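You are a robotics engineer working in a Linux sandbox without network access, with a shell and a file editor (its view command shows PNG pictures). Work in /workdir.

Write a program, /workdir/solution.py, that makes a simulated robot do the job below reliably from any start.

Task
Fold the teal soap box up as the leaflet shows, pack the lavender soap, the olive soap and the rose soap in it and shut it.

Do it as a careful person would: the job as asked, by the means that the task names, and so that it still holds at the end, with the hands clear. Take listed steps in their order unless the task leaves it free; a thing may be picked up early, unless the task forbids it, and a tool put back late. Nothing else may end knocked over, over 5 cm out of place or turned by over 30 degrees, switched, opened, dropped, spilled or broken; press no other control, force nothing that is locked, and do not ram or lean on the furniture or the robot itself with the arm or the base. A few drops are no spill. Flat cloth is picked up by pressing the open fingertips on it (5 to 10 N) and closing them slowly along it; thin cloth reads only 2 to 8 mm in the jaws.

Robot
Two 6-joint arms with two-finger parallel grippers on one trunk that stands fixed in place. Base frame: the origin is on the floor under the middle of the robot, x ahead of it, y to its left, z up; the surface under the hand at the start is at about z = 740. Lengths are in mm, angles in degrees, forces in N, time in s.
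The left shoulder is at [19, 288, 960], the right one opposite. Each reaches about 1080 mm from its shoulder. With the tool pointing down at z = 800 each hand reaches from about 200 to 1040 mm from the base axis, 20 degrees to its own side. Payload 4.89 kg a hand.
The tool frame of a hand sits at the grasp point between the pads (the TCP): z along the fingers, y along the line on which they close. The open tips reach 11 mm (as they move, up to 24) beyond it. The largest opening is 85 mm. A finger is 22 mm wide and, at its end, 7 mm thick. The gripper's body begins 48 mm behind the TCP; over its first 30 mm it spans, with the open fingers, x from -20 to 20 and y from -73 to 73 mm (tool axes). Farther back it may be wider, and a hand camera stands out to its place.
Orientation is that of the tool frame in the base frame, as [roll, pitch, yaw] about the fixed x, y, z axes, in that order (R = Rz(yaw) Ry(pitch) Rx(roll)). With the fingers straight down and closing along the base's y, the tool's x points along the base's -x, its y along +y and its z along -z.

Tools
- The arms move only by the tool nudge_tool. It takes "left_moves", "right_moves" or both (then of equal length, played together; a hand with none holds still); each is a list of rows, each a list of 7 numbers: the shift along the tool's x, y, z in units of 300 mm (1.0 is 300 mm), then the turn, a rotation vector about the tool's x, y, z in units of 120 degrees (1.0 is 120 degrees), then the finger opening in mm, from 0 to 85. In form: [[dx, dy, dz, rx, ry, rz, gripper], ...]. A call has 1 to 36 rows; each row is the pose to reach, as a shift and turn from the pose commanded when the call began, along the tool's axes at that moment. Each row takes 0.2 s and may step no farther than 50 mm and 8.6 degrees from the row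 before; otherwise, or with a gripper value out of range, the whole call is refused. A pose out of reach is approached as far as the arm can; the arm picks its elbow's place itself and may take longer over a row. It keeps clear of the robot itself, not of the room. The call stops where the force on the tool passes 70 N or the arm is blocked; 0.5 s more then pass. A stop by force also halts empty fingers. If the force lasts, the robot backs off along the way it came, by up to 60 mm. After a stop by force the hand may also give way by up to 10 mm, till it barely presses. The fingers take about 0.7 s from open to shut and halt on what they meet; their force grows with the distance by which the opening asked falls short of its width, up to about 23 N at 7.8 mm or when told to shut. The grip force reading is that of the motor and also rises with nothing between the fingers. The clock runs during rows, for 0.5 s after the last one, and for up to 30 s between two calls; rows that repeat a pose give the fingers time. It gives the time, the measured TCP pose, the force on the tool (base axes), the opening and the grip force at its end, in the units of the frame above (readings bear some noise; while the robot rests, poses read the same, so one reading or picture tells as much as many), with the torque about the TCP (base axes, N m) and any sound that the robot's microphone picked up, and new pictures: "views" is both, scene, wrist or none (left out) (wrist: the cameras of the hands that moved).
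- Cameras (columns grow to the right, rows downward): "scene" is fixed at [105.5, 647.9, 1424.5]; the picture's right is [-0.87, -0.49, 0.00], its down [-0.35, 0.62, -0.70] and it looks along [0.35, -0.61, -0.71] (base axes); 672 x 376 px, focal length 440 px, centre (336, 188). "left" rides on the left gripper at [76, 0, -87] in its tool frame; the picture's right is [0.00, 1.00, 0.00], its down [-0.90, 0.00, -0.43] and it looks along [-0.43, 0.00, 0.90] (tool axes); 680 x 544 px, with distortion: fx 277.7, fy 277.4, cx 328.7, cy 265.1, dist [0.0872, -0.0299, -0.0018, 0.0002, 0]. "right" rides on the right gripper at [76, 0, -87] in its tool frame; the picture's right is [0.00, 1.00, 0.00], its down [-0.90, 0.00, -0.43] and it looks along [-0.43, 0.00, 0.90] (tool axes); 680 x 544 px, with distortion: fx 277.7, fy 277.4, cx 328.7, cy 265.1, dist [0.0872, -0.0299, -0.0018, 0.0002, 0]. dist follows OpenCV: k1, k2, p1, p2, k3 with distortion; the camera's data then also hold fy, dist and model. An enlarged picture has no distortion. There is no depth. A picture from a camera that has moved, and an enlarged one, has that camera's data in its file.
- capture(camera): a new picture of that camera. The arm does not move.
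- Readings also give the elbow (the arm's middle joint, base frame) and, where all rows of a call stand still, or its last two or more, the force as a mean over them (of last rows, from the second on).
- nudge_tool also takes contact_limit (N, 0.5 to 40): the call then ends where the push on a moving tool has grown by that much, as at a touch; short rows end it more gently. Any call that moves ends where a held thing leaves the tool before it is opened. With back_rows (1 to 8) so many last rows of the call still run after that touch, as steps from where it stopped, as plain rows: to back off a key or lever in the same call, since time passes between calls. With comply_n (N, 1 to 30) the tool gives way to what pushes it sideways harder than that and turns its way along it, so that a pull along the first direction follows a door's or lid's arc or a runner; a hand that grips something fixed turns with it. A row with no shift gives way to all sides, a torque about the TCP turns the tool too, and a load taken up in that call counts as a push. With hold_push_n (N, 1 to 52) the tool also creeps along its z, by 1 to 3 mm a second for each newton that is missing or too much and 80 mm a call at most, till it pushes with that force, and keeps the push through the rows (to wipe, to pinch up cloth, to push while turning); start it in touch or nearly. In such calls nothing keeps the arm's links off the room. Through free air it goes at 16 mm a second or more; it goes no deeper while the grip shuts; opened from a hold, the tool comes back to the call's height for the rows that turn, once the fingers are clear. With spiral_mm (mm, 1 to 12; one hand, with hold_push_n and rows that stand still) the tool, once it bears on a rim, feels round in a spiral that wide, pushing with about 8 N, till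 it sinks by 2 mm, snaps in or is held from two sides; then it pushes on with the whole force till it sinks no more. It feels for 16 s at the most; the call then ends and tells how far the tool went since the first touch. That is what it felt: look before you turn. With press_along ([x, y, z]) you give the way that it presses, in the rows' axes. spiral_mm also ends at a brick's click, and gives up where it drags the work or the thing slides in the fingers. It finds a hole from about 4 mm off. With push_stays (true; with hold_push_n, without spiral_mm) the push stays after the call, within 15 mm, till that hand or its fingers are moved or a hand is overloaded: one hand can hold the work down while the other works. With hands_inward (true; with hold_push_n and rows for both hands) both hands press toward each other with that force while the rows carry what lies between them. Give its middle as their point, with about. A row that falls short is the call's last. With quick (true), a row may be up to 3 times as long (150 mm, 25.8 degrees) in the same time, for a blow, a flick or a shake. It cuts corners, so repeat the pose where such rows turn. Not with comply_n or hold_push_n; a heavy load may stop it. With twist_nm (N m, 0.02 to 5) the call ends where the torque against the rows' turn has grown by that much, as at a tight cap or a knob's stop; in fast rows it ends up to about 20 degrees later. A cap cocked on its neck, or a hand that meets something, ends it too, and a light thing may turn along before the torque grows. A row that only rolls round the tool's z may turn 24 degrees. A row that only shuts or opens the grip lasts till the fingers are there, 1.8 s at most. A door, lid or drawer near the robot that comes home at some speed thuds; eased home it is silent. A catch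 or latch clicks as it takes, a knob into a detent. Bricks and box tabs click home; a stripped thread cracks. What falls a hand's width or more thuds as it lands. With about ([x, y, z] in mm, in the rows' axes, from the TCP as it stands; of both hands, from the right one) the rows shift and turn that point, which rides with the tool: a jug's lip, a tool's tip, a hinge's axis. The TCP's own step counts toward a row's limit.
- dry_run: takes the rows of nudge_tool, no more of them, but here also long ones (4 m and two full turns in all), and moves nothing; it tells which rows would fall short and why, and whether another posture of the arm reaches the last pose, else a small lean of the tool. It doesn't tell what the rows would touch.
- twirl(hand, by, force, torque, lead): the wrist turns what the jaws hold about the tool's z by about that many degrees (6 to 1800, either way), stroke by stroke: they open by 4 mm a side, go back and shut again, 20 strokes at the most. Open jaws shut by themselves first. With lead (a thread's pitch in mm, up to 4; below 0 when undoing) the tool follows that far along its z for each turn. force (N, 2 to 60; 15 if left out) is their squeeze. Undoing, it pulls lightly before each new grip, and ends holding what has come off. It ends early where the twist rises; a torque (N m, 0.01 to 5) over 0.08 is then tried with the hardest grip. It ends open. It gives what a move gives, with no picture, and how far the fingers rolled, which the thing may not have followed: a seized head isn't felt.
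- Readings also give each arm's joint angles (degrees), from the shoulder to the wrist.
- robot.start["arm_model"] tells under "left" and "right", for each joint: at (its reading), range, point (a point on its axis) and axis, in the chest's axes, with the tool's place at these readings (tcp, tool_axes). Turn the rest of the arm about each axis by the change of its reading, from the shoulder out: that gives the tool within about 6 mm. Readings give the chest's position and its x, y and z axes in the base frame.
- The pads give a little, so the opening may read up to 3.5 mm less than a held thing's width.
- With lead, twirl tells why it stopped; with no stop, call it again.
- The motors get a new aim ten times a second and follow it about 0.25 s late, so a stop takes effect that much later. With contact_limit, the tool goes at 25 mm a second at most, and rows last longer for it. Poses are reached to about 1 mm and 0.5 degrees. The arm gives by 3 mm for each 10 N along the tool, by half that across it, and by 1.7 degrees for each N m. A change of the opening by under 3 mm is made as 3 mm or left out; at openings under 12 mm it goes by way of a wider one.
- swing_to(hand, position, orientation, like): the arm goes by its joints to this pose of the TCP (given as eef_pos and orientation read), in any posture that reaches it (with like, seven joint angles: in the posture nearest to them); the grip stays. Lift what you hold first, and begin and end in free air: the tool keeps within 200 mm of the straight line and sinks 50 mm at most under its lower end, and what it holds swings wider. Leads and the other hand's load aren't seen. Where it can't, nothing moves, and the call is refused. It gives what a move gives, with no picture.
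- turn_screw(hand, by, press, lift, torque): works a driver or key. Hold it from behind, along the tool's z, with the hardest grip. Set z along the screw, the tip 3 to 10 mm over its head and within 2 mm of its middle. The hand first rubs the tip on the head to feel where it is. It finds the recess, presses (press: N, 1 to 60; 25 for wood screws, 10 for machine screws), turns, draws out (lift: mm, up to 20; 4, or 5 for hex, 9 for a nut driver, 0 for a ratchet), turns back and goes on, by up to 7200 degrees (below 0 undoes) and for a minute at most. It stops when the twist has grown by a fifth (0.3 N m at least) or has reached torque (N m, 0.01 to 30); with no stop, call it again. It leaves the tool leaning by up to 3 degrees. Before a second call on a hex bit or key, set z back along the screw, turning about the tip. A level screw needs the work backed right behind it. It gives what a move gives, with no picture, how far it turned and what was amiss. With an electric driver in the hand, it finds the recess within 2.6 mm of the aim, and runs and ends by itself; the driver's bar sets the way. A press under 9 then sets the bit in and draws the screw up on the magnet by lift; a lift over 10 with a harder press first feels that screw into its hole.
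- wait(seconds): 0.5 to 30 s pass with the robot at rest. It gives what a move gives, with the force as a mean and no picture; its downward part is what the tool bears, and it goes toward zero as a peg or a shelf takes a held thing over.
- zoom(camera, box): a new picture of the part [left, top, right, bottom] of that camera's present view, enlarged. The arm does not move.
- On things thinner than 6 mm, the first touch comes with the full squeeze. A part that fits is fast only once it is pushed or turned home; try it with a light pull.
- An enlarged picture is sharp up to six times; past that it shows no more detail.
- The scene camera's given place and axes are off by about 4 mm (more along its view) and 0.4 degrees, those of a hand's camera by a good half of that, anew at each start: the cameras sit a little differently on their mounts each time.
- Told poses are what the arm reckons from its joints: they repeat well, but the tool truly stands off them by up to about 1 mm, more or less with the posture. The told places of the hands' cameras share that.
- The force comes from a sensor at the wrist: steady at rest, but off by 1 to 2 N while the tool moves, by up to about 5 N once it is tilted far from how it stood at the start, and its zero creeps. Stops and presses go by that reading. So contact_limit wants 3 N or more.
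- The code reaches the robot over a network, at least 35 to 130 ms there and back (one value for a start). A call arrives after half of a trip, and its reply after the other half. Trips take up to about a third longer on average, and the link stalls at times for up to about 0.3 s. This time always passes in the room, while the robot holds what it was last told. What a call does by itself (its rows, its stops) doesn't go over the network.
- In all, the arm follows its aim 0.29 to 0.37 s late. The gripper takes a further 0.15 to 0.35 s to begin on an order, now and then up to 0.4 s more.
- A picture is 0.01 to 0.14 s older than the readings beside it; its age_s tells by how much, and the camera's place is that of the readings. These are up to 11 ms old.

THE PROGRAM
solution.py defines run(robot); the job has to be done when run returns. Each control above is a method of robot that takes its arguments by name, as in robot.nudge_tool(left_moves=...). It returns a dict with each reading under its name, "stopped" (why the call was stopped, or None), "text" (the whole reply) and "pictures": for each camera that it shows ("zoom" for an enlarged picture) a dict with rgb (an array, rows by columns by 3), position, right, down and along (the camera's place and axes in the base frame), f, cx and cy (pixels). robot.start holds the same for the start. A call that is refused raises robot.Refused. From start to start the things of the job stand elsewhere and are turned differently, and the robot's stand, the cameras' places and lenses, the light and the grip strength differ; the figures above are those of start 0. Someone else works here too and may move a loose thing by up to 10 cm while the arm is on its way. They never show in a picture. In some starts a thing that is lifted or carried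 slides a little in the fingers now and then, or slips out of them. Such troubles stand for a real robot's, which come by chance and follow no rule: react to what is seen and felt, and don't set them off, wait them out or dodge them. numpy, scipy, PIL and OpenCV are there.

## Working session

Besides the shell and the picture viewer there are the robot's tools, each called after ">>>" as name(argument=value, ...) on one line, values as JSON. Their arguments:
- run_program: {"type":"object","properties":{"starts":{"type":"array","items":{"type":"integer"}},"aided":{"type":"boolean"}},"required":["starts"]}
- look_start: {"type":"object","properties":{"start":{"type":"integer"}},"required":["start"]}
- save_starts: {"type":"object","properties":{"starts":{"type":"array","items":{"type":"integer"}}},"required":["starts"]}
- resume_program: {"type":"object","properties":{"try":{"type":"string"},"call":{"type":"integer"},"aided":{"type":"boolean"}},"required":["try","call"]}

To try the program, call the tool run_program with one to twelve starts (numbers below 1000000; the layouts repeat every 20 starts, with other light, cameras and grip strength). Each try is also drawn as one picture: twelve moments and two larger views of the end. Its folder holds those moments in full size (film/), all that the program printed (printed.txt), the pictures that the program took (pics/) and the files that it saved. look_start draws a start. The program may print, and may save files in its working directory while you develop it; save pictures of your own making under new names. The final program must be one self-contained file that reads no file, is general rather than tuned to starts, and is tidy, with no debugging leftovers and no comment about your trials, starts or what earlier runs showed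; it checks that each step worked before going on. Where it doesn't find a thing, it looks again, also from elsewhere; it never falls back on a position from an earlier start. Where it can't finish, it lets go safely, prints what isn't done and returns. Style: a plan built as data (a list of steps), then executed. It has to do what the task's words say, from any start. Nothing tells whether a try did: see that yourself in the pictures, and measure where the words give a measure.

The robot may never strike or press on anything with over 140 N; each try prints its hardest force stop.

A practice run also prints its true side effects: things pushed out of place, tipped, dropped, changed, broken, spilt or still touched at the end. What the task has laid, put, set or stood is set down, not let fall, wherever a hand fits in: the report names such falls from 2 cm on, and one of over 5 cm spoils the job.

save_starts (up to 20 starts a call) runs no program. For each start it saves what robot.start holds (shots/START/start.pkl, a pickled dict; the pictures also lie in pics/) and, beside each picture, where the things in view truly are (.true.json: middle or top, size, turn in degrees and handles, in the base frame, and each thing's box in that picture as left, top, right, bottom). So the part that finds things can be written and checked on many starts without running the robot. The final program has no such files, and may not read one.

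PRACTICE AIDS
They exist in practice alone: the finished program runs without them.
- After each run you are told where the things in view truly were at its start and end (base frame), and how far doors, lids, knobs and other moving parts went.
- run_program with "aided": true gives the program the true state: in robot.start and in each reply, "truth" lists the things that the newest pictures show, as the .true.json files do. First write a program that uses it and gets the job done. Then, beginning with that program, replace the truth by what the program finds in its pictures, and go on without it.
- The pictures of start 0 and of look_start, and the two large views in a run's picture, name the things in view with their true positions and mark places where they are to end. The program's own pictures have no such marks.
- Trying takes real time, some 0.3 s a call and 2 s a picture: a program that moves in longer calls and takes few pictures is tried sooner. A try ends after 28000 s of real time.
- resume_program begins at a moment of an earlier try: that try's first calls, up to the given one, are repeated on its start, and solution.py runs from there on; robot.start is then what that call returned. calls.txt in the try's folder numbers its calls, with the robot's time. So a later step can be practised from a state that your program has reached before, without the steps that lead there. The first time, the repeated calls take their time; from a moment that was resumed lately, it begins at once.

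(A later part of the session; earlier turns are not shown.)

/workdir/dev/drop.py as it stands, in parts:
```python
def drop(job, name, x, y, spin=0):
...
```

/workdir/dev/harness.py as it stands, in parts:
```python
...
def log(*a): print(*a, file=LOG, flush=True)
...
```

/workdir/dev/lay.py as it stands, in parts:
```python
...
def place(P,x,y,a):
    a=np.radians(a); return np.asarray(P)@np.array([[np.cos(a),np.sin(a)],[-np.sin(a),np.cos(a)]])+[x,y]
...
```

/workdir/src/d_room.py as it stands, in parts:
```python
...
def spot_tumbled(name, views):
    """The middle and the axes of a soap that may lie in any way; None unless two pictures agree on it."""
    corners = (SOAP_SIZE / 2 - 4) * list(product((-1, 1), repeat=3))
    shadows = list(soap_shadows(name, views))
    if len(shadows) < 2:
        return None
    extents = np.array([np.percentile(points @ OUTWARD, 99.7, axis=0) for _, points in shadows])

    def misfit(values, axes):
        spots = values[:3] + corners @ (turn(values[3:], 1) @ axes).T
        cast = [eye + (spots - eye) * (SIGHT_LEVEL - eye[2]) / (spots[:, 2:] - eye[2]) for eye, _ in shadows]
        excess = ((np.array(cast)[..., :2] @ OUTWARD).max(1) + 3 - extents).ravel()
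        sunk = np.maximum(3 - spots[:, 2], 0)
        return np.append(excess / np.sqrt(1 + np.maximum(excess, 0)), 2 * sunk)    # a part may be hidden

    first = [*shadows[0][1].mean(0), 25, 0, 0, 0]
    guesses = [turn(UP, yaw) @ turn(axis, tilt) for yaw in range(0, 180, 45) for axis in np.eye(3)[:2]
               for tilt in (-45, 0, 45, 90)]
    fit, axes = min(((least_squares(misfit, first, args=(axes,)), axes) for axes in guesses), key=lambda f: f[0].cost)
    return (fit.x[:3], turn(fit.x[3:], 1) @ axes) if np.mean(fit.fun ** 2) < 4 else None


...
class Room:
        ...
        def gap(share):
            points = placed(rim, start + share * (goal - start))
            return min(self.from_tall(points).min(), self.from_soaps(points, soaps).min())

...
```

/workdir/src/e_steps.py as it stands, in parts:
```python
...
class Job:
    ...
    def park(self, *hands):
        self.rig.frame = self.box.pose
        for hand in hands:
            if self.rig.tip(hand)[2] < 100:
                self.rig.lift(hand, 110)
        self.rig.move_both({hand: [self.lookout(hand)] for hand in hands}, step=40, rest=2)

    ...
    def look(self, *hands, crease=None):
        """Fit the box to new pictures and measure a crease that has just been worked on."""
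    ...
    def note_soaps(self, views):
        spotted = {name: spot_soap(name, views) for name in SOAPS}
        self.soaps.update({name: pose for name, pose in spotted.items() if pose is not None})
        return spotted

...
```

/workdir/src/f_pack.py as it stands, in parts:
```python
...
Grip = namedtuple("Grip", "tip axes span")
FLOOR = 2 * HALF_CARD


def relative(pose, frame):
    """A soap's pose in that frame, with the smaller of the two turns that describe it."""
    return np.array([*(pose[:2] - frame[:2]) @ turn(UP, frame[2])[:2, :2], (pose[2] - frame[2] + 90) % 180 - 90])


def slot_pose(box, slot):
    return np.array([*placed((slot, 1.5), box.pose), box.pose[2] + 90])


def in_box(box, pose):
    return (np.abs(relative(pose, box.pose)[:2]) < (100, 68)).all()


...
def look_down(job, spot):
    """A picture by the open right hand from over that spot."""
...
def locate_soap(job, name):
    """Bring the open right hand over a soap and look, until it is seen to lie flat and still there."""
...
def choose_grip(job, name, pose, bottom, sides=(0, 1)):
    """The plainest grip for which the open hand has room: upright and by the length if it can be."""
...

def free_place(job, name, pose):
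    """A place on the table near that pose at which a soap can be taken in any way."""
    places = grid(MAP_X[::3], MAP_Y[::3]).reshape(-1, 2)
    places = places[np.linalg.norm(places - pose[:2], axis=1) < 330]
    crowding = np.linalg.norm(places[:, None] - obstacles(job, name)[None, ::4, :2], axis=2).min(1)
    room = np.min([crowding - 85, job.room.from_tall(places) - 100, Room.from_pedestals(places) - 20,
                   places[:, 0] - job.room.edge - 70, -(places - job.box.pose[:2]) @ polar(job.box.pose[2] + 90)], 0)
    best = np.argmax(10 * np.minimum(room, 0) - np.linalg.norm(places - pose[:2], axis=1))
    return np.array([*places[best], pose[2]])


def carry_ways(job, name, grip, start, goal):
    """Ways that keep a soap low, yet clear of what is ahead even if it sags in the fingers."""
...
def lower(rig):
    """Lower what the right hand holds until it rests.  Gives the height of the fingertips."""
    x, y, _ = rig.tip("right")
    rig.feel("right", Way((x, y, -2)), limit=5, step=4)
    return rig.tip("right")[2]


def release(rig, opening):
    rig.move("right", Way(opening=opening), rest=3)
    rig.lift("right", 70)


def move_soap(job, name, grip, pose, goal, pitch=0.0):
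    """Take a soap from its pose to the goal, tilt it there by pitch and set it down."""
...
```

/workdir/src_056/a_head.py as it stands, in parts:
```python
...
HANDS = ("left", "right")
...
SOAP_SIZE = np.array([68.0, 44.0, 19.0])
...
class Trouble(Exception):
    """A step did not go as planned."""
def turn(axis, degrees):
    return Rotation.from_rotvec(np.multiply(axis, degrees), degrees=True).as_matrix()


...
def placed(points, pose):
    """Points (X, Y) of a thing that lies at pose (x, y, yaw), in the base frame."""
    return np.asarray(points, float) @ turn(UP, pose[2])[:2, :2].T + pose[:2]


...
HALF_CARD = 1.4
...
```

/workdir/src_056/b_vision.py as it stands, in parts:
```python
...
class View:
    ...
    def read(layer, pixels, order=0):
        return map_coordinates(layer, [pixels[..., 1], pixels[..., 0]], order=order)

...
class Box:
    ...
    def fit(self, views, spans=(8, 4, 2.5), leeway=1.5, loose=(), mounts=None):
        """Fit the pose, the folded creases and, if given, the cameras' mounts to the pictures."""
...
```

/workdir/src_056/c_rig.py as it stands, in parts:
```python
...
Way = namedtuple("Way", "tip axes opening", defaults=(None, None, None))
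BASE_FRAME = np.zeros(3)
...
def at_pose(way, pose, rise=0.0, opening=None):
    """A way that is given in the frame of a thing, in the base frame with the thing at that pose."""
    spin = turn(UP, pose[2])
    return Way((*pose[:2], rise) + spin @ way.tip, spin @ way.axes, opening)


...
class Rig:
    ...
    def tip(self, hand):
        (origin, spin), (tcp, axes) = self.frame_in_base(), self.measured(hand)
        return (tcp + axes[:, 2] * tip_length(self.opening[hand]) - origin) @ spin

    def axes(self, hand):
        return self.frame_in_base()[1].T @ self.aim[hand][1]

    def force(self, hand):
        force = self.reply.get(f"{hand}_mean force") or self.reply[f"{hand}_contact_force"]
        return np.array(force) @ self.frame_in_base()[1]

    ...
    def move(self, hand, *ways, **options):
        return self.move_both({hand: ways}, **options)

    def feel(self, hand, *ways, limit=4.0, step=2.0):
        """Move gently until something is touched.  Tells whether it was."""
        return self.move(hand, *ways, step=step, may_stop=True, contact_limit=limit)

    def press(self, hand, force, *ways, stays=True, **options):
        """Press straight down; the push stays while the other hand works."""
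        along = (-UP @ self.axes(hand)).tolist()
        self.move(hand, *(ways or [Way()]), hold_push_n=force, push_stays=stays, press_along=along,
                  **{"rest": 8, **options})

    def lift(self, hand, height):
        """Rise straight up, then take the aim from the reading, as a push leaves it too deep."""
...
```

```bash
cd /workdir; sed -n 1,200p src/e_steps.py; diff src/f_pack.py src_056/f_pack.py | head -150
```

```text
# ---------------------------------------------------------------- the job's state, and looking

AGREEMENT = 0.62


class Job:
    def __init__(self, robot):
        self.rig, self.box = Rig(robot), Box()
        self.room, self.soaps = None, {}
        self.astray = set()    # soaps that have left the fingers otherwise than by being set down

    def lookout(self, hand):
        """Where a hand is clear of the box and its camera overlooks it."""
        angles = self.box.angles
        if hand == "right":
            y, z = -160, 230
        elif angles["back wall"] > 15 and angles["lid"] < 70:
            y, z = 200, 280
        else:
            y, z = 290 if angles["inner wall"] > 60 else 200, 230
        return Way((0, y, z), crosswise(hand, 15))

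    def park(self, *hands):
        self.rig.frame = self.box.pose
        for hand in hands:
            if self.rig.tip(hand)[2] < 100:
                self.rig.lift(hand, 110)
        self.rig.move_both({hand: [self.lookout(hand)] for hand in hands}, step=40, rest=2)

    def cramped(self, needs, pose=None, margin=0.0):
        x, y, yaw = self.box.pose if pose is None else pose
        return self.room.shortfall(needs, np.array([x, y]), yaw, self.soaps.values(), margin)

    def standing_sides(self):
        return [end for end in ("far", "near") if self.box.angles[f"{end} side"] >= 82]

    def adopt(self, box, views):
        if box.agreement(views) < AGREEMENT:
            raise Trouble("the box does not look as expected")
        self.box.become(box)
        self.rig.frame = box.pose

    def look(self, *hands, crease=None):
        """Fit the box to new pictures and measure a crease that has just been worked on."""
        views = [self.rig.view(hand) for hand in hands]
        box = self.box.measured(views, crease) if crease else self.box.varied()
        box.fit(views)
        if crease and np.abs(box.pose - self.box.pose).max() > 1.2:
            box = box.measured(views, crease)
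        self.adopt(box, views)
        return views

    def find_box(self, *creases):
        """Search for the box when it may have moved, and measure creases that are in doubt."""
        self.park(*HANDS)
        views = [self.rig.view(hand) for hand in HANDS]
        box = search_box(self.box, views).measured(views, *creases)
        if box.agreement(views) < 0.8:
            views += self.overview((self.box.pose[0],))
            box = search_box(box, views).measured(views, *creases)
            self.park(*HANDS)
        self.adopt(box, views)
        self.note_soaps(views)

    def note_soaps(self, views):
        spotted = {name: spot_soap(name, views) for name in SOAPS}
        self.soaps.update({name: pose for name, pose in spotted.items() if pose is not None})
        return spotted

    def overview(self, stations):
        """Pictures from high over the table, with the hands at these distances from the robot."""
        rig, views = self.rig, []
        rig.frame = BASE_FRAME
        rig.move_both({hand: [Way((*rig.tip(hand)[:2], 450))] for hand in HANDS}, step=40)
        for x in stations:
            rig.move_both({"left": [Way((x, 260, 450), fingers_down())],
                           "right": [Way((x, -200, 450), fingers_down())]}, step=40, rest=2)
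            views += [rig.view(hand) for hand in HANDS]
        return views

    def hold(self, hand, x, y, lean=25, force=28):
        """Pin the box to the table with one hand's fingertips."""
        rig = self.rig
        here = rig.tip(hand)
        if here[2] < 20 and np.linalg.norm(here[:2] - (x, y)) < 8:
            return rig.press(hand, force)
        height = 25 if here[2] < 20 and np.linalg.norm(here[:2] - (x, y)) < 50 else 100
        if here[2] < height:
            rig.lift(hand, height)
        rig.move(hand, Way((x, y, height), crosswise(hand, lean), 0))
        if rig.feel(hand, Way((x, y, 4 + lean / 6)), limit=7, step=5) and rig.tip(hand)[2] > 14:
            raise Trouble("something lies where the box is to be held")
        rig.press(hand, force)


def survey(job):
    """Find the blank, the soaps and the free table, and calibrate the cameras on the blank."""
    rig, box = job.rig, job.box
    rig.mounts.update({hand: np.zeros(6) for hand in HANDS})
    views = job.overview((440, 640))
    box.become(search_box(box, views))
    if box.agreement(views) < 0.3:
        raise Trouble("the blank is not to be seen")
    rig.frame = box.pose
    rig.move_both({hand: [Way((40, 30 + 190 * OWN_SIDE[hand], 280), fingers_down())] for hand in HANDS},
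                  step=40, rest=2)
    views += [rig.view(hand) for hand in HANDS]
    job.park(*HANDS)
    views += [rig.view(hand) for hand in HANDS]
    box.fit(views, leeway=50, mounts=rig.mounts)
    if min(box.agreement(views[:4]), box.agreement(views[4:])) < 0.7:
        raise Trouble("the pictures of the blank disagree")
    job.note_soaps(views)
    job.room = Room(views, box, job.soaps)


def slide_by_side(job, end, goal):
    """Pinch a standing side and steer the box by it, with the other hand keeping its distance."""
    rig, start = job.rig, job.box.pose
    hand = handier(*(placed((101.5 * ENDS[end], 0), pose) for pose in (start, goal)))
    handle = Way((101.5 * ENDS[end], -10, 27), crosswise(hand))
    rig.frame = BASE_FRAME
    rig.move(hand, at_pose(handle, start, 60, 22), at_pose(handle, start, 35))
    if rig.feel(hand, at_pose(handle, start), limit=6, step=5):
        return
    rig.move(hand, Way(opening=0), rest=4)
    poses = [start, *np.linspace(start, goal, 12)]
    rig.move_both({hand: [at_pose(handle, pose, 1.5) for pose in poses],
                   OTHER[hand]: [at_pose(job.lookout(OTHER[hand]), pose) for pose in poses]}, step=10, rest=2)
    log("   slid", hand, goal, rig.gap(hand), rig.force(hand))
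    rig.move(hand, Way(opening=22), rest=3)


def slide_under_finger(job, goal):
    rig = job.rig
    job.hold("right", 0, 45, lean=0, force=10)
    height = rig.tip("right")[2]
    rig.frame = goal
    rig.move("right", Way((0, 45, height)), step=4, rest=2, hold_push_n=10, may_stop=True)


def make_room(job, *stages):
    """Slide the box to where the hands can get at it in these stages of the work."""
    box, handles = job.box, job.standing_sides()

    def awkward(pose):
        return (sum(job.cramped(needs, pose, 6) * weight for needs, weight in zip(stages, (1, 0.2)))
                + 0.3 * max(abs(pose[2]) - 9, 0) * bool(handles))

    job.find_box()
    for _ in range(4):
        yaws = np.arange(-33, 34, 3.0) if handles else box.pose[2:]
        goal = job.room.best_place(box, stages, job.soaps.values(), yaws)
        if awkward(box.pose) <= awkward(goal) + 1:
            break
        if handles:
            slide_by_side(job, handles[0], goal)
        else:
            slide_under_finger(job, goal)
        box.pose = goal
        job.find_box()
        log("   got", box.pose, np.array([job.cramped(n) for n in stages]))
    if job.cramped(stages[0]) > 15:
        raise Trouble("there is no room to work round the box")


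# ---------------------------------------------------------------- folding

# The section of two shut fingertips across their pads: (out from the middle, up from the tip).
TIP_SECTION = np.array([(0, 0), (6, 0), (11, 6), (12.5, 9)])
SET_PER_DEGREE = 0.63
CREASE_SECONDS = 8
FIRM = 42


def section(origin, out):
    """Turns (distance out from a crease, height) into a point of the box frame."""
    return lambda distance, height: np.array([*np.add(origin, np.multiply(out, distance)), height])


def bear_on_edge(rig, hand, at, start, axes, push):
    """Touch the table just outside a flat panel and creep up against its cut edge.  Gives the
    table's height and the distance aimed at, which is None if the push does not build up."""
    outward = at(1, 0) - at(0, 0)
    rig.move(hand, Way(at(start, np.clip(rig.tip(hand)[2], 20, 90)), axes, 0), Way(at(start, 20)))
    heights = (10, 6, 3, 2, 1, 0, -1, -2, -3, -4, -5)
    touched = rig.feel(hand, *(Way(at(start, height)) for height in heights), step=5)
    floor = rig.tip(hand)[2]
    if not touched or floor > 4:
        raise Trouble("the table beside the panel is not where it should be")
    aim, height = start - 4, floor - 0.5
    for _ in range(10 if floor < 1.2 else 0):
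        rig.move(hand, Way(at(aim, height)), step=0.5, rest=2)
        force = rig.force(hand)
        if force @ outward > push - 1.5:
            return floor, aim
        if rig.tip(hand)[2] > floor + 1.8 and force[2] > 2:
            break
        aim -= np.clip((push - force @ outward) / 2.6, 0.6, 2.5)
31,40d30
< def look_down(job, spot):
<     """A picture by the open right hand from over that spot."""
<     job.rig.frame = np.array([*spot, job.box.pose[2]])
<     lean = np.clip((12 - Room.from_pedestals(spot)) / LEAN_REACH, 0, 30)
<     outward = np.subtract(spot, PEDESTALS[1])
<     tilt = turn(np.cross(UP, (*outward / np.linalg.norm(outward), 0)) @ turn(UP, job.box.pose[2]), lean)
<     job.rig.move("right", Way((0, 0, 140), tilt @ fingers_down(), 82), step=35, rest=2)
<     return job.rig.view("right")
< 
< 
42,43c32,33
<     """Bring the open right hand over a soap and look, until it is seen to lie flat and still there."""
<     expected = None
---
>     """Bring the open right hand over a soap and look, until it is seen to lie still there."""
>     rig = job.rig
47c37
<             job.note_soaps([job.rig.view(hand) for hand in HANDS])
---
>             job.note_soaps([rig.view(hand) for hand in HANDS])
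53c43,48
<         seen = job.note_soaps([look_down(job, expected[:2])])[name]
---
>         rig.frame = np.array([*expected[:2], job.box.pose[2]])
>         lean = np.clip((12 - Room.from_pedestals(expected[:2])) / LEAN_REACH, 0, 30)
>         outward = np.subtract(expected[:2], PEDESTALS[1])
>         tilt = turn(np.cross(UP, (*outward / np.linalg.norm(outward), 0)) @ turn(UP, rig.frame[2]), lean)
>         rig.move("right", Way((0, 0, 140), tilt @ fingers_down(), 82), step=35, rest=2)
>         seen = job.note_soaps([rig.view("right")])[name]
56,59c51
<     if expected is not None:
<         job.soaps[name] = expected
<         job.astray.add(name)
<     raise Trouble(f"the {name} soap is not seen to lie flat anywhere")
---
>     raise Trouble(f"the {name} soap is not to be found")
62c54
< def choose_grip(job, name, pose, bottom, sides=(0, 1)):
---
> def choose_grip(job, name, pose, bottom):
68,69c60
<     for side, pitch, height in product(sides, range(-30, 31, 10), (2, 6)):
<         spin, span = 90 - 90 * side, SOAP_SIZE[side]
---
>     for (spin, span), pitch, height in product(((90, SOAP_SIZE[0]), (0, SOAP_SIZE[1])), range(-30, 31, 10), (2, 6)):
114,117c105,114
< def move_soap(job, name, grip, pose, goal, pitch=0.0):
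<     """Take a soap from its pose to the goal, tilt it there by pitch and set it down."""
<     rig = job.rig
<     tilted = grip._replace(axes=grip.axes @ turn((0, 1, 0), pitch))
---
> def move_soap(job, name, pose, slot):
>     """Take a soap to its slot or, if it cannot be taken by its length, to a free place.
>     Tells whether it was set down."""
>     rig, box = job.rig, job.box
>     grip = choose_grip(job, name, pose, FLOOR * in_box(box, pose))
>     goal = slot_pose(box, slot)
>     facing = np.degrees(np.arctan2(-grip.axes[1, 0], -grip.axes[0, 0]))
>     goal[2] = pose[2] + (box.pose[2] - pose[2] - facing + 180) % 360 - 180
>     if grip.span != SOAP_SIZE[0] or grip.axes[2, 2] > -0.99:
>         goal = free_place(job, name, pose)
119,120c116
<     ways.append(at_pose(tilted, goal, ways[-1].tip[2] - grip.tip[2]))
<     log("   grip",pose,grip.tip,grip.span,"%.2f"%grip.axes[2,2],goal,pitch)
---
>     log("   grip",pose,grip.tip,grip.span,"%.2f"%grip.axes[2,2],goal)
125d120
<     job.astray.add(name)
130c125,126
<         return rig.lift("right", 100)
---
>         rig.lift("right", 100)
>         return False
142,143c138
<     if holds() and not pitch:
<         job.astray.remove(name)
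---
>     set_down = holds()
146,166c141
< 
< 
< def lay_flat(job, name):
<     """Look at a soap from three sides.  If it leans, stands or lies on something, take it by its more
<     level axis and lay it on a free place.  Tells whether there was need of that."""
<     spots = placed([(10, 0), (70, 0), (40, -70)], (*job.soaps[name][:2], job.box.pose[2]))
<     found = spot_tumbled(name, [look_down(job, spot) for spot in spots])
<     if found is None:
<         return False
<     middle, axes = found
<     side = np.argmin(np.abs(axes[2, :2]))
<     pose = np.array([*middle[:2], np.degrees(np.arctan2(axes[1, side], axes[0, side])) - 90 * side])
<     job.soaps[name] = pose
<     log("   tumbled",middle,np.degrees(np.arcsin(axes[2])))
<     if middle[2] < SOAP_SIZE[2] / 2 + 8 and abs(axes[2, 2]) > 0.96:
<         return False
<     grip = choose_grip(job, name, pose, middle[2] - SOAP_SIZE[2] / 2, [side])
<     across, _, along = axes[:, 2] @ turn(UP, pose[2]) @ grip.axes
<     pitch = np.clip(np.degrees(np.arctan(-across / along)), -35, 35) - np.degrees(np.arcsin(grip.axes[2, 0]))
<     move_soap(job, name, grip, pose, free_place(job, name, pose), pitch)
<     return True
---
>     return set_down
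170,172c145,146
<     """Put a soap in its slot; one that slips, or lands askew, is looked for and taken again.
<     One that cannot be taken upright and by its length goes by way of a free place."""
<     box = job.box
---
>     """Put a soap in its slot; one that slips, or lands askew, is looked for and taken again."""
>     set_down = True
176,180c150,153
<         if name in job.astray and lay_flat(job, name):
<             continue
<         pose, goal = locate_soap(job, name), slot_pose(box, slot)
<         log("   soap",relative(pose, goal))
<         if name not in job.astray and (np.abs(relative(pose, goal)) < (11, 6, 7)).all():
---
>         pose = locate_soap(job, name)
>         off = relative(pose, slot_pose(job.box, slot))
>         log("   soap",off)
>         if set_down and (np.abs(off) < (11, 6, 7)).all():
182,187c155
<         grip = choose_grip(job, name, pose, FLOOR * in_box(box, pose))
<         facing = np.degrees(np.arctan2(-grip.axes[1, 0], -grip.axes[0, 0]))
<         goal[2] = pose[2] + (box.pose[2] - pose[2] - facing + 180) % 360 - 180
<         if grip.span != SOAP_SIZE[0] or grip.axes[2, 2] > -0.99:
<             goal = free_place(job, name, pose)
<         move_soap(job, name, grip, pose, goal)
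---
>         set_down = move_soap(job, name, pose, slot)
```

```bash
cd /workdir; cat dev/harness.py dev/all.py dev/drop.py dev/drop2.py dev/drag1.py dev/mk.sh dev/final.py dev/sum.sh dev/res.py
```

```text
import pickle, time, traceback
np.set_printoptions(precision=1, suppress=True, linewidth=200)
LOG = open('log.txt', 'w')
def log(*a): print(*a, file=LOG, flush=True)
def short(n): return n.replace('teal soap box ', '')
TRUE_NAMES = {'front wall':'front wall','wall top':'wall top','inner wall':'inner wall','back wall':'back wall','lid':'lid','lid flap':'flap'}
for e, w in (('near','left'),('far','right')):
    TRUE_NAMES.update({f'{w} side':f'{e} side', f'{w} front ear':f'{e} front ear', f'{w} back ear':f'{e} back ear', f'{w} lid wing':f'{e} wing'})
def abbr(n): return n if n in ('lid','flap') else ''.join(w[0] for w in n.split()) if n not in('front wall',) else 'FW'
def true_state(reply):
    T = {t['name']: t for t in reply.get('truth', [])}
    b = T.get('teal soap box'); pose = None
    ax = [np.array(t['axis']) for n, t in T.items() if n[14:] in ('back wall','lid','lid flap')] + [-np.array(t['axis']) for n, t in T.items() if n[14:] in ('front wall','inner wall','wall top')]
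    if b: pose = np.array([*b['centre'][:2], np.degrees(np.arctan2(ax[0][1], ax[0][0])) if ax else b['yaw']])
    return pose, {TRUE_NAMES[short(n)]: t['now'] for n, t in T.items() if 'now' in t}, T

STATE = {'truth': {}, 'n': 0}
_view = Rig.view
def _v(self, hand):
    r = self.robot.capture(camera=hand)
    STATE['last'] = r; STATE['n'] += 1
    pose, ang, T = true_state(r); STATE['truth'].update(ang)
    if pose is not None: STATE['pose'] = pose
    v = View(r['pictures'][hand], hand, self.mounts); v.true = (pose, ang, T)
    return v
Rig.view = _v
_look = Job.look
def _l(self, *hands, crease=None):
    before = (self.box.pose.copy(), dict(self.box.angles)); got = []
    keep = self.rig.view
    self.rig.view = lambda h: got.append(keep(h)) or got[-1]
    try: return _look(self, *hands, crease=crease)
    finally:
        del self.rig.view
        pickle.dump(dict(before=before, crease=crease, mounts=self.rig.mounts, views=[(v.hand, v.lens, v.true) for v in got], truth=dict(STATE['truth'])), open('look%03d.pkl' % STATE['n'], 'wb'))
        tr = STATE['truth']; A = self.box.angles
        ag = self.box.agreement(got); s = '  L%d %.2f' % (STATE['n'], ag); n0 = len(s)
        e = self.box.pose - STATE.get('pose', self.box.pose)
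        if np.abs(e * (1, 1, 3)).max() > 1.7: s += ' e%s' % e
        if crease: s += ' %s=%.0f/%s' % (abbr(crease), A[crease], tr.get(crease))
        s += ' ' + ' '.join('%s%.0f/%.0f' % (abbr(n), A[n], tr[n]) for n in A if n != crease and n in tr and abs(A[n] - tr[n]) > 8 and any(n in v.true[1] for v in got))
        if ag < 0.8 or len(s) > n0 + 1: log(s)
Job.look = _l
PEEK = True
def peek(job, tag, hand='right', only=('lid', 'flap', 'back wall')):
    if not PEEK: return
    g = job.rig; pose, ang, T = true_state(g.robot.capture(camera=hand))
    log('   ', tag, *['%s%s F%s' % (h[0], g.tip(h), g.force(h)) for h in HANDS], {abbr(n): ang.get(n) for n in only}, pose if pose is None else pose[:2])
_play = Rig.play
def _b(self, rows, **kw):
    try: return _play(self, rows, **kw)
    finally:
        extra = [l for l in self.reply['text'].split('\n') if not l.startswith(('clock', 'left_', 'right_', 'chest', 'left joints', 'right joints', 'stops so far', 'stopped'))]
        if extra: log('   text:', extra)
        st = self.reply['stopped']
        if st and 'changed by as much' not in st and 'held thing' not in st: log('   ', st[:110], [self.reply[h + '_joint angles'] for h in rows])
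        for h in rows:
            f = np.linalg.norm(self.force(h))
            if f > 32 and 'hold_push_n' not in kw: log('    force', h, self.force(h), self.tip(h))
Rig.play = _b
def save_state(job, name):
    room = job.room and (job.room.edge, job.room.distances.astype(np.float16))
    pickle.dump((dict(pose=job.box.pose, angles=job.box.angles, room=room), job.soaps, job.rig.mounts, job.rig.opening), open(name, 'wb'))
def load_job(robot):
    job = Job(robot)
    if 'SAVED' in globals():
        import base64, zlib
        b, job.soaps, m, job.rig.opening = pickle.loads(zlib.decompress(base64.b64decode(SAVED)))
        job.box.pose, job.box.angles = b['pose'], b['angles']; job.rig.mounts.update(m); job.rig.frame = job.box.pose
        if b.get('room'):
            job.room = Room.__new__(Room); job.room.edge, job.room.distances = b['room'][0], b['room'][1].astype(np.float32)
    return job
def dev_run(robot, first=0, last=99, job=None):
    job = job or load_job(robot)
    for i, step in enumerate(PLAN):
        if not first <= i <= last: continue
        log(i, step.action.__name__, 't%.1f' % job.rig.reply['clock'])
        save_state(job, 'state%02d.pkl' % i)
        try:
            if not carry_out(job, step): break
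        except Exception: log(traceback.format_exc()); break
    else: save_state(job, 'state%02d.pkl' % (min(last, len(PLAN) - 1) + 1)); log('done t%.1f' % job.rig.reply['clock'])
    log('end', {abbr(n): a for n, a in STATE['truth'].items()})
    return job
def run(robot): dev_run(robot)
def drop(job, name, x, y, spin=0):
    rig, box = job.rig, job.box
    job.park("right"); job.note_soaps(job.look(*HANDS))
    pose = locate_soap(job, name); grip = choose_grip(job, name, pose, 0)
    facing = np.degrees(np.arctan2(-grip.axes[1, 0], -grip.axes[0, 0]))
    goal = np.array([*placed((x, y), box.pose), spin + pose[2] + (box.pose[2] - pose[2] - facing + 180) % 360 - 180])
    rig.frame = BASE_FRAME
    rig.move("right", at_pose(grip, pose, 100, grip.span + 13), at_pose(grip, pose, 55), step=35)
    rig.feel("right", at_pose(grip, pose, 1), limit=6, step=5)
    rig.move("right", at_pose(grip, pose, opening=grip.span - 8), rest=5)
    rig.move("right", at_pose(grip, pose, 70), at_pose(grip, goal, 70), rest=2, may_stop=True)
    job.soaps[name] = goal; release(rig, 80)
_st = spot_tumbled
def spot_tumbled(name, views):
    t = [v.true[2][name + " soap"] for v in views if name + " soap" in v.true[2]]
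    pickle.dump((name, [(v.hand, v.lens) for v in views], views[0].mounts, t), open("tum%03d.pkl" % STATE["n"], "wb"))
    r = _st(name, views); log("   TRUE", t and (t[0]["centre"], t[0]["tilt"]), "found" if r else "NONE"); return r
def run(robot):
    pick(robot); job = load_job(robot)
    for i, (name, x, y, spin) in enumerate(DROPS):
        drop(job, name, x, y, spin); job.astray.add(name); dev_run(robot, 16 + i, 16 + i, job)
    dev_run(robot, 19, 20, job)
DROPS = (("lavender", -57, -42, 0), ("olive", 5, -88, 0), ("rose", 45, -42, 12))
def run(robot):
    pick(robot); job = load_job(robot); rig = job.rig
    def where():
        rig.move("right", Way((0, -20, 140), fingers_down(), 82), rest=2); rig.view("right"); p, a, T = true_state(STATE["last"]); t = T["lavender soap"]
        s = relative(np.array([*t["centre"][:2], t["yaw"]]), p); log("box", p, "soap", s, t["tilt"]); job.box.pose = rig.frame = p; return s
    rig.frame = job.box.pose; s = where()
    for force, axes, d in ((4, fingers_down(), (10, 15)), (10, fingers_down(), (10, 15)), (6, fingers_down(0, -20), (0, 15))):
        rig.move("right", Way((*s[:2], 120), axes, 0), Way((*s[:2], 70)))
        rig.feel("right", Way((*s[:2], 15)), limit=4, step=4); z = rig.tip("right")[2]
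        rig.press("right", force, stays=False)
        rig.press("right", force, Way((*(s[:2] + d), z)), stays=False, step=2, rest=1, may_stop=True); log("drag", force, z, rig.force("right"), rig.tip("right"))
        rig.lift("right", 100); s = where()
#!/bin/bash
cd /workdir; cat "$@" > solution.py; python3 -m py_compile solution.py
#!/usr/bin/env python3
# builds the self-contained solution.py from src/, without the dev-only lines
import glob,re,ast,sys
text=''
for f in sorted(glob.glob('/workdir/src/*.py')):
    part=''.join(l for l in open(f) if not re.match(r'\s*(log|peek)\(',l))
    text+=('\n\n' if text else '')+part.strip('\n')+'\n'
tree=ast.parse(text)
for i,l in enumerate(text.split('\n'),1):
    if len(l)>120: print('long',i,len(l))
    if l!=l.rstrip(): print('trailing',i)
    if re.search(r'\b(log|peek)\(',l) and 'np.log(' not in l: print('dev',i,l)
names=[n.id for n in ast.walk(tree) if isinstance(n,ast.Name) and isinstance(n.ctx,ast.Load)]+[n.attr for n in ast.walk(tree) if isinstance(n,ast.Attribute)]
for n in ast.walk(tree):
    if isinstance(n,(ast.FunctionDef,ast.ClassDef)) and n.name not in names and n.name not in('run','__init__'): print('unused def',n.name)
    if isinstance(n,ast.Name) and isinstance(n.ctx,ast.Store) and n.id not in names and n.id!='_': print('unused',n.id,n.lineno)
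    if isinstance(n,(ast.Import,ast.ImportFrom)):
        for a in n.names:
            if (a.asname or a.name) not in names: print('unused import',a.name)
    if isinstance(n,ast.FunctionDef):
        inner=[m.id for m in ast.walk(n) if isinstance(m,ast.Name) and isinstance(m.ctx,ast.Load)]
        for m in ast.walk(n):
            if isinstance(m,ast.Name) and isinstance(m.ctx,ast.Store) and m.id not in inner and m.id!='_': print('unused local',n.name,m.id)
        for a in n.args.args:
            if a.arg not in inner and a.arg!='self': print('unused arg',n.name,a.arg)
open('/workdir/solution.py','w').write(text); print(text.count('\n'),'lines')
#!/bin/bash
# compact summary of a run: only what is out of the ordinary
n=${1:-$(ls /workdir/runs | tail -1 | cut -c1-3)}
for d in /workdir/runs/${n}*; do echo "== $(basename $d)"; python3 - $d/log.txt <<'P'
import sys,re
step='';shown=False
for l in open(sys.argv[1]):
    l=re.sub(r' +',' ',l.rstrip()).replace("'",'').replace('[ ','[')
    if re.match(r'\d+ \w+ t',l): step=l;shown=False;continue
    keep=re.search(r'TROUBLE|stopped|force |text: (?!\[heard: click, click\])|None \[|high|blocked|Error|Traceback|^end|^done|pressed|heel|pinched| lid=',l)
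    m=re.match(r' arc \[(\S+) (\S+)',l)
    if m and abs(float(m[1]))+abs(float(m[2]))<5: keep=True
    m=re.match(r' L\d+ ([\d.]+)',l)
    if m and float(m[1])<0.75: keep=True
    m=re.match(r' down ([\d.]+)',l)
    if m and not 3.5<float(m[1])<7: keep=True
    m=re.match(r' (held|carried) ([\d.]+)',l)
    if m and abs(float(m[2])-68)>1: keep=True
    m=re.match(r' tuck gap ([\d.]+)',l)
    if m and float(m[1])>10.5: keep=True
    if keep:
        if not shown and not l.startswith(('end','done')): print(step); shown=True
        print(re.sub(r' l\[[^]]*\] F\[[^]]*\]| \[[\d. -]*\]$','',l)[:190])
P
done
#!/usr/bin/env python3
# dev/res.py RUNDIR STEP LAST [RUNDIR STEP LAST ...] -> writes dev/_state.py (with run()), prints the calls to resume from
import sys,base64,zlib,re
a=sys.argv[1:]; S={}
for run,step,last in zip(a[::3],map(int,a[1::3]),map(int,a[2::3])):
    d='/workdir/runs/'+run
    t=[float(m.group(1)) for l in open(d+'/log.txt') for m in [re.match(r'(?:%d .*|done) t([\d.]+)'%step,l)] if m][0]
    S[t]=(step,last,base64.b64encode(zlib.compress(open(d+'/state%02d.pkl'%step,'rb').read())).decode())
    calls=[l.split() for l in open(d+'/calls.txt') if l[0].isdigit()]
    print(run,t,[ (c[0],c[1],c[3]) for c in calls if abs(float(c[1])-t)<1.2])
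open('/workdir/dev/_state.py','w').write('STATES=%r\n'%S+'''
def pick(robot):
    global SAVED
    first, last, SAVED = STATES[min(STATES, key=lambda t: abs(t - robot.start["clock"]))]
    return first, last
def run(robot): dev_run(robot, *pick(robot))
''')
```

```bash
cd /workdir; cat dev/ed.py
mkdir -p src_058 && cp src/* src_058/
python3 - <<'E'
exec(open('/workdir/dev/ed.py').read())
import re
f='/workdir/src/f_pack.py'; s=open(f).read()
a=s.index('def choose_grip'); b=s.index('def free_place')
old=open('/workdir/src_056/f_pack.py').read()
s=s[:a]+old[old.index('def choose_grip'):old.index('def free_place')]+s[b:]
a=s.index('def move_soap'); b=s.index('SLOTS = ')
s=s[:a]+'''def move_soap(job, name, pose, slot):
    """Take a soap to its slot or, if it cannot be taken upright and by its length, to a free place."""
    rig, box = job.rig, job.box
    grip = choose_grip(job, name, pose, FLOOR * in_box(box, pose))
    goal = slot_pose(box, slot)
    facing = np.degrees(np.arctan2(-grip.axes[1, 0], -grip.axes[0, 0]))
    goal[2] = pose[2] + (box.pose[2] - pose[2] - facing + 180) % 360 - 180
    if grip.span != SOAP_SIZE[0] or grip.axes[2, 2] > -0.99:
        goal = free_place(job, name, pose)
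    ways = carry_ways(job, name, grip, pose, goal)
    log("   grip",pose,grip.tip,grip.span,"%.2f"%grip.axes[2,2],goal)

    def holds():
        return abs(rig.gap("right") - grip.span) < 5

    job.astray.add(name)
    rig.frame = BASE_FRAME
    rig.move("right", at_pose(grip, pose, 100, grip.span + 13), at_pose(grip, pose, 55), step=35)
    if rig.feel("right", at_pose(grip, pose, 1), limit=6, step=5):
        log("   blocked",rig.tip("right"))
        rig.lift("right", 100)
        return
    rig.move("right", at_pose(grip, pose, opening=grip.span - 8), rest=5)
    log("   held",rig.gap("right"),rig.force("right"))
    if holds():
        rig.move("right", *ways, rest=1, may_stop=True)
        log("   carried",rig.gap("right"),rig.force("right"),rig.tip("right"),rig.reply["stopped"])
    if holds() and lower(rig) > grip.tip[2] + 20:
        log("   high",rig.tip("right"))
        rig.lift("right", 75)
        rig.move("right", at_pose(grip, pose, 73), may_stop=True)
        lower(rig)
    log("   down",rig.tip("right")[2])
    if holds():
        job.astray.remove(name)
    job.soaps[name] = np.array([*rig.tip("right")[:2], goal[2]])
    release(rig, grip.span + 8)


def draw_clear(job, name, slot, views):
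    """Draw a soap under the shut fingertips toward its slot or, outside the box, toward a free place.
    Tells whether it may still lean, stand or lie on something."""
    rig, box = job.rig, job.box
    spots = placed([(70, 0), (40, -70), (10, 0)], (*job.soaps[name][:2], box.pose[2]))
    middle = spot_tumbled(name, views + [look_down(job, spot) for spot in spots])
    if middle is None:
        return False
    pose = rig.frame = np.array([*middle[:2], box.pose[2]])
    way = relative(slot_pose(box, slot) if in_box(box, pose) else free_place(job, name, pose), pose)[:2]
    way *= LONGEST_DRAW / max(np.linalg.norm(way), LONGEST_DRAW)
    rig.move("right", Way((0, 0, 120), opening=0), Way((0, 0, 85)))
    if rig.feel("right", Way((0, 0, 12)), step=4):
        log("   touch",middle,relative(pose,box.pose),way,rig.tip("right"))
        rig.press("right", 6, stays=False)
        rig.press("right", 6, Way((*way, rig.tip("right")[2])), stays=False, step=2, may_stop=True)
    *drawn, height = rig.tip("right")
    log("   drawn",rig.tip("right"),rig.force("right"))
    job.soaps[name] = np.array([*placed(drawn, pose), job.soaps[name][2]])
    rig.lift("right", 100)
    return abs(height - SOAP_SIZE[2] - FLOOR / 2) > 4


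def pack(job, name, slot):
    """Put a soap in its slot; one that slips, or lands askew, is looked for and taken again."""
    for _ in range(8):
        job.park("right")
        views = job.look(*HANDS)
        job.note_soaps(views)
        if name in job.astray and draw_clear(job, name, slot, views):
            continue
        pose = locate_soap(job, name)
        off = relative(pose, slot_pose(job.box, slot))
        log("   soap",off)
        if name not in job.astray and (np.abs(off) < (11, 6, 7)).all():
            return
        move_soap(job, name, pose, slot)
    raise Trouble(f"the {name} soap does not get to its place")


'''+s[b:]
s=s.replace("FLOOR = 2 * HALF_CARD\n","FLOOR = 2 * HALF_CARD\nLONGEST_DRAW = 45.0\n")
open(f,'w').write(s)
f='/workdir/src/d_room.py'; s=open(f).read()
s=s.replace('"""The middle and the axes of a soap that may lie in any way; None unless two pictures agree on it."""','"""The middle of a soap that may lie in any way; None unless two pictures agree on it."""')
s=s.replace('''    fit, axes = min(((least_squares(misfit, first, args=(axes,)), axes) for axes in guesses), key=lambda f: f[0].cost)
    return (fit.x[:3], turn(fit.x[3:], 1) @ axes) if np.mean(fit.fun ** 2) < 4 else None''','''    best = min((least_squares(misfit, first, args=(axes,)) for axes in guesses), key=lambda fit: fit.cost)
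    return best.x[:3] if np.mean(best.fun ** 2) < 4 else None''')
open(f,'w').write(s)
f='/workdir/dev/drop.py'; s=open(f).read()
s=s.replace('"found" if r else "NONE"','"NONE" if r is None else r')
open(f,'w').write(s)
E
cat > dev/quiet.py <<'E'
ATTEMPTS = 2
E
python3 dev/res.py 056_start101 16 20; dev/mk.sh src/*.py dev/harness.py dev/_state.py dev/drop.py dev/drop2.py dev/quiet.py; ls runs/058*/ | head -30
```

```text
def sub(f, a, b, n=1):
    f='/workdir/src/'+f; s=open(f).read(); assert s.count(a)>=1, (f,a); open(f,'w').write(s.replace(a,b) if n==0 else s.replace(a,b,n))
def between(f, a, b, new):
    f='/workdir/src/'+f; s=open(f).read(); i=s.index(a); j=s.index(b,i) if b else len(s); open(f,'w').write(s[:i]+new+s[j:])
056_start101 755.0 [('285', '755.0', 'nudge_tool'), ('286', '755.1', 'capture'), ('287', '755.3', 'capture')]
calls.txt
film
film.png
log.txt
look002.pkl
look005.pkl
look010.pkl
look015.pkl
look020.pkl
look025.pkl
look030.pkl
look035.pkl
look040.pkl
look047.pkl
look052.pkl
look058.pkl
look063.pkl
look068.pkl
look073.pkl
look078.pkl
look083.pkl
look090.pkl
look095.pkl
look100.pkl
look105.pkl
look110.pkl
look115.pkl
look120.pkl
look125.pkl
look132.pkl
```

>>> resume_program(try="056_start101", call=285, aided=true)

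```text
start 101: the program ran to its end; ended at 888 s after 72 calls; force stops 0; side effects: wr gift rose was dropped, not set down; lavender soap was let fall 4 cm into its place; olive soap was let fall 4 cm into its place; rose soap was let fall 7 cm into its place; picture: runs/060_start101/film.png
truly, at the start (base frame, mm): teal soap box middle [602.0, 140.0, 741.0], turned -2.0 degrees; lavender soap middle [445.0, -235.0, 749.0], turned -113.0 degrees; teal soap box inside top [602.0, 141.0, 743.0], turned -2.0 degrees; olive soap middle [505.0, -77.0, 749.0], turned 75.0 degrees; rose soap middle [629.0, -114.0, 749.0], turned 95.0 degrees; teal soap box lid middle [609.0, 323.0, 741.0], turned to -0.0 degrees (shut 90.0, open 0.0); teal soap box back wall middle [605.0, 234.0, 741.0], turned to -0.0 degrees (shut 90.0, open 0.0); teal soap box left lid wing middle [495.0, 330.0, 741.0], turned to 0.0 degrees (shut 90.0, open 0.0); teal soap box lid flap middle [612.0, 407.0, 741.0], turned to 0.0 degrees (shut 90.0, open 0.0); teal soap box left back ear middle [481.0, 238.0, 741.0], turned to 0.0 degrees (shut 90.0, open 0.0); teal soap box right lid wing middle [723.0, 321.0, 741.0], turned to 0.0 degrees (shut 90.0, open 0.0); teal soap box right back ear middle [729.0, 229.0, 741.0], turned to 0.0 degrees (shut 90.0, open 0.0); teal soap box left side middle [478.0, 144.0, 741.0], turned to 0.0 degrees (shut 90.0, open 0.0); teal soap box right side middle [726.0, 135.0, 741.0], turned to 0.0 degrees (shut 90.0, open 0.0); teal soap box front wall middle [599.0, 45.0, 741.0], turned to -0.0 degrees (shut 90.0, open 0.0); teal soap box inner wall middle [597.0, -6.0, 741.0], turned to 0.0 degrees (shut 90.0, open 0.0)
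truly, at the end (base frame, mm): teal soap box middle [594.0, 164.0, 741.0], turned -2.0 degrees; lavender soap middle [533.0, 132.0, 773.0], turned -92.0 degrees; teal soap box inside top [594.0, 166.0, 743.0], turned -2.0 degrees; olive soap middle [578.0, 51.0, 749.0], turned 100.0 degrees; rose soap middle [628.0, 137.0, 752.0], turned 88.0 degrees; teal soap box wall top middle [592.0, 96.0, 787.0], turned to 88.6 degrees (shut 90.0, open 0.0); teal soap box left front ear middle [519.0, 98.0, 764.0], turned to 89.6 degrees (shut 90.0, open 0.0); teal soap box inner wall middle [593.0, 100.0, 765.0], turned to 90.5 degrees (shut 90.0, open 0.0); teal soap box front wall middle [592.0, 93.0, 764.0], turned to 89.3 degrees (shut 90.0, open 0.0); teal soap box left side middle [493.0, 167.0, 764.0], turned to 89.9 degrees (shut 90.0, open 0.0); teal soap box lid flap middle [600.0, 366.0, 880.0], turned to 51.5 degrees (shut 90.0, open 0.0); teal soap box left back ear middle [520.0, 234.0, 764.0], turned to 91.3 degrees (shut 90.0, open 0.0); teal soap box back wall middle [597.0, 253.0, 757.0], turned to 42.2 degrees (shut 90.0, open 0.0); teal soap box right side middle [696.0, 162.0, 764.0], turned to 89.7 degrees (shut 90.0, open 0.0); teal soap box left lid wing middle [502.0, 312.0, 831.0], turned to 91.8 degrees (shut 90.0, open 0.0); teal soap box right back ear middle [672.0, 230.0, 764.0], turned to 90.0 degrees (shut 90.0, open 0.0)
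truly, parts that move: teal soap box lid turns from 90 (shut) to 0 (open) degrees: -0 at the start, -0 to 0.4 on the way, 0.2 at the end; teal soap box back wall turns from 90 (shut) to 0 (open) degrees: -0 at the start, -0 to 42.3 on the way, 42.2 at the end; teal soap box left lid wing turns from 90 (shut) to 0 (open) degrees: 0 at the start, 0 to 91.8 on the way, 91.8 at the end; teal soap box lid flap turns from 90 (shut) to 0 (open) degrees: 0 at the start, 0 to 51.5 on the way, 51.5 at the end; teal soap box left back ear turns from 90 (shut) to 0 (open) degrees: 0 at the start, 0 to 91.4 on the way, 91.3 at the end; teal soap box right lid wing turns from 90 (shut) to 0 (open) degrees: 0 at the start, 0 to 93.3 on the way, 93.3 at the end; teal soap box right back ear turns from 90 (shut) to 0 (open) degrees: 0 at the start, 0 to 90 on the way, 90 at the end; teal soap box left side turns from 90 (shut) to 0 (open) degrees: 0 at the start, 0 to 89.9 on the way, 89.9 at the end
```

```bash
cd /workdir; wc -l runs/060*/log.txt; head -70 runs/060*/log.txt | cut -c1-170
```

```text
79 runs/060_start101/log.txt
16 pack t778.1
Traceback (most recent call last):
  File "solution.py", line 1735, in dev_run
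    if not carry_out(job, step): break
           ~~~~~~~~~^^^^^^^^^^^
  File "solution.py", line 1636, in carry_out
    step.action(job, *step.arguments)
    ~~~~~~~~~~~^^^^^^^^^^^^^^^^^^^^^^
  File "solution.py", line 1485, in pack
    if name in job.astray and draw_clear(job, name, slot, views):
                              ~~~~~~~~~~^^^^^^^^^^^^^^^^^^^^^^^^
  File "solution.py", line 1461, in draw_clear
    middle = spot_tumbled(name, views + [look_down(job, spot) for spot in spots])
  File "solution.py", line 1763, in spot_tumbled
    r = _st(name, views); log("   TRUE", t and (t[0]["centre"], t[0]["tilt"]), "found" if r else "NONE"); return r
                                                                                          ^
ValueError: The truth value of an array with more than one element is ambiguous. Use a.any() or a.all()

end {'flap': 51.5, 'wt': 88.5, 'lid': 0.2, 'fw': 93.3, 'nw': 91.8, 'FW': 89.3, 'iw': 90.6, 'ns': 89.9, 'fs': 89.7, 'bw': 42.2, 'fbe': 90.0, 'nbe': 91.4, 'nfe': 89.6}
17 pack t818.2
Traceback (most recent call last):
  File "solution.py", line 1735, in dev_run
    if not carry_out(job, step): break
           ~~~~~~~~~^^^^^^^^^^^
  File "solution.py", line 1636, in carry_out
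    step.action(job, *step.arguments)
    ~~~~~~~~~~~^^^^^^^^^^^^^^^^^^^^^^
  File "solution.py", line 1485, in pack
    if name in job.astray and draw_clear(job, name, slot, views):
                              ~~~~~~~~~~^^^^^^^^^^^^^^^^^^^^^^^^
  File "solution.py", line 1461, in draw_clear
    middle = spot_tumbled(name, views + [look_down(job, spot) for spot in spots])
  File "solution.py", line 1763, in spot_tumbled
    r = _st(name, views); log("   TRUE", t and (t[0]["centre"], t[0]["tilt"]), "found" if r else "NONE"); return r
                                                                                          ^
ValueError: The truth value of an array with more than one element is ambiguous. Use a.any() or a.all()

end {'flap': 51.5, 'wt': 88.5, 'lid': 0.2, 'fw': 93.3, 'nw': 91.8, 'FW': 89.4, 'iw': 90.5, 'ns': 89.9, 'fs': 89.7, 'bw': 42.3, 'fbe': 90.0, 'nbe': 91.3, 'nfe': 89.6}
18 pack t858.9
Traceback (most recent call last):
  File "solution.py", line 1735, in dev_run
    if not carry_out(job, step): break
           ~~~~~~~~~^^^^^^^^^^^
  File "solution.py", line 1636, in carry_out
    step.action(job, *step.arguments)
    ~~~~~~~~~~~^^^^^^^^^^^^^^^^^^^^^^
  File "solution.py", line 1485, in pack
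    if name in job.astray and draw_clear(job, name, slot, views):
                              ~~~~~~~~~~^^^^^^^^^^^^^^^^^^^^^^^^
  File "solution.py", line 1461, in draw_clear
    middle = spot_tumbled(name, views + [look_down(job, spot) for spot in spots])
  File "solution.py", line 1763, in spot_tumbled
    r = _st(name, views); log("   TRUE", t and (t[0]["centre"], t[0]["tilt"]), "found" if r else "NONE"); return r
                                                                                          ^
ValueError: The truth value of an array with more than one element is ambiguous. Use a.any() or a.all()

end {'flap': 51.5, 'wt': 88.6, 'lid': 0.2, 'fw': 93.3, 'nw': 91.8, 'FW': 89.3, 'iw': 90.5, 'ns': 89.9, 'fs': 89.7, 'bw': 42.2, 'fbe': 90.0, 'nbe': 91.3, 'nfe': 89.6}
19 check_soaps t874.0
Traceback (most recent call last):
  File "solution.py", line 1735, in dev_run
    if not carry_out(job, step): break
           ~~~~~~~~~^^^^^^^^^^^
  File "solution.py", line 1636, in carry_out
    step.action(job, *step.arguments)
    ~~~~~~~~~~~^^^^^^^^^^^^^^^^^^^^^^
  File "solution.py", line 1501, in check_soaps
    pack(job, name, slot)
    ~~~~^^^^^^^^^^^^^^^^^
  File "solution.py", line 1485, in pack
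    if name in job.astray and draw_clear(job, name, slot, views):
```

```bash
cd /workdir; grep -l '"found" if r' dev/*.py; sed -i 's/"found" if r else "NONE"/"NONE" if r is None else r/' dev/drop*.py; dev/mk.sh src/*.py dev/harness.py dev/_state.py dev/drop.py dev/drop2.py dev/quiet.py; grep -c '"found" if' solution.py
```

```text
dev/drop2.py
0
```

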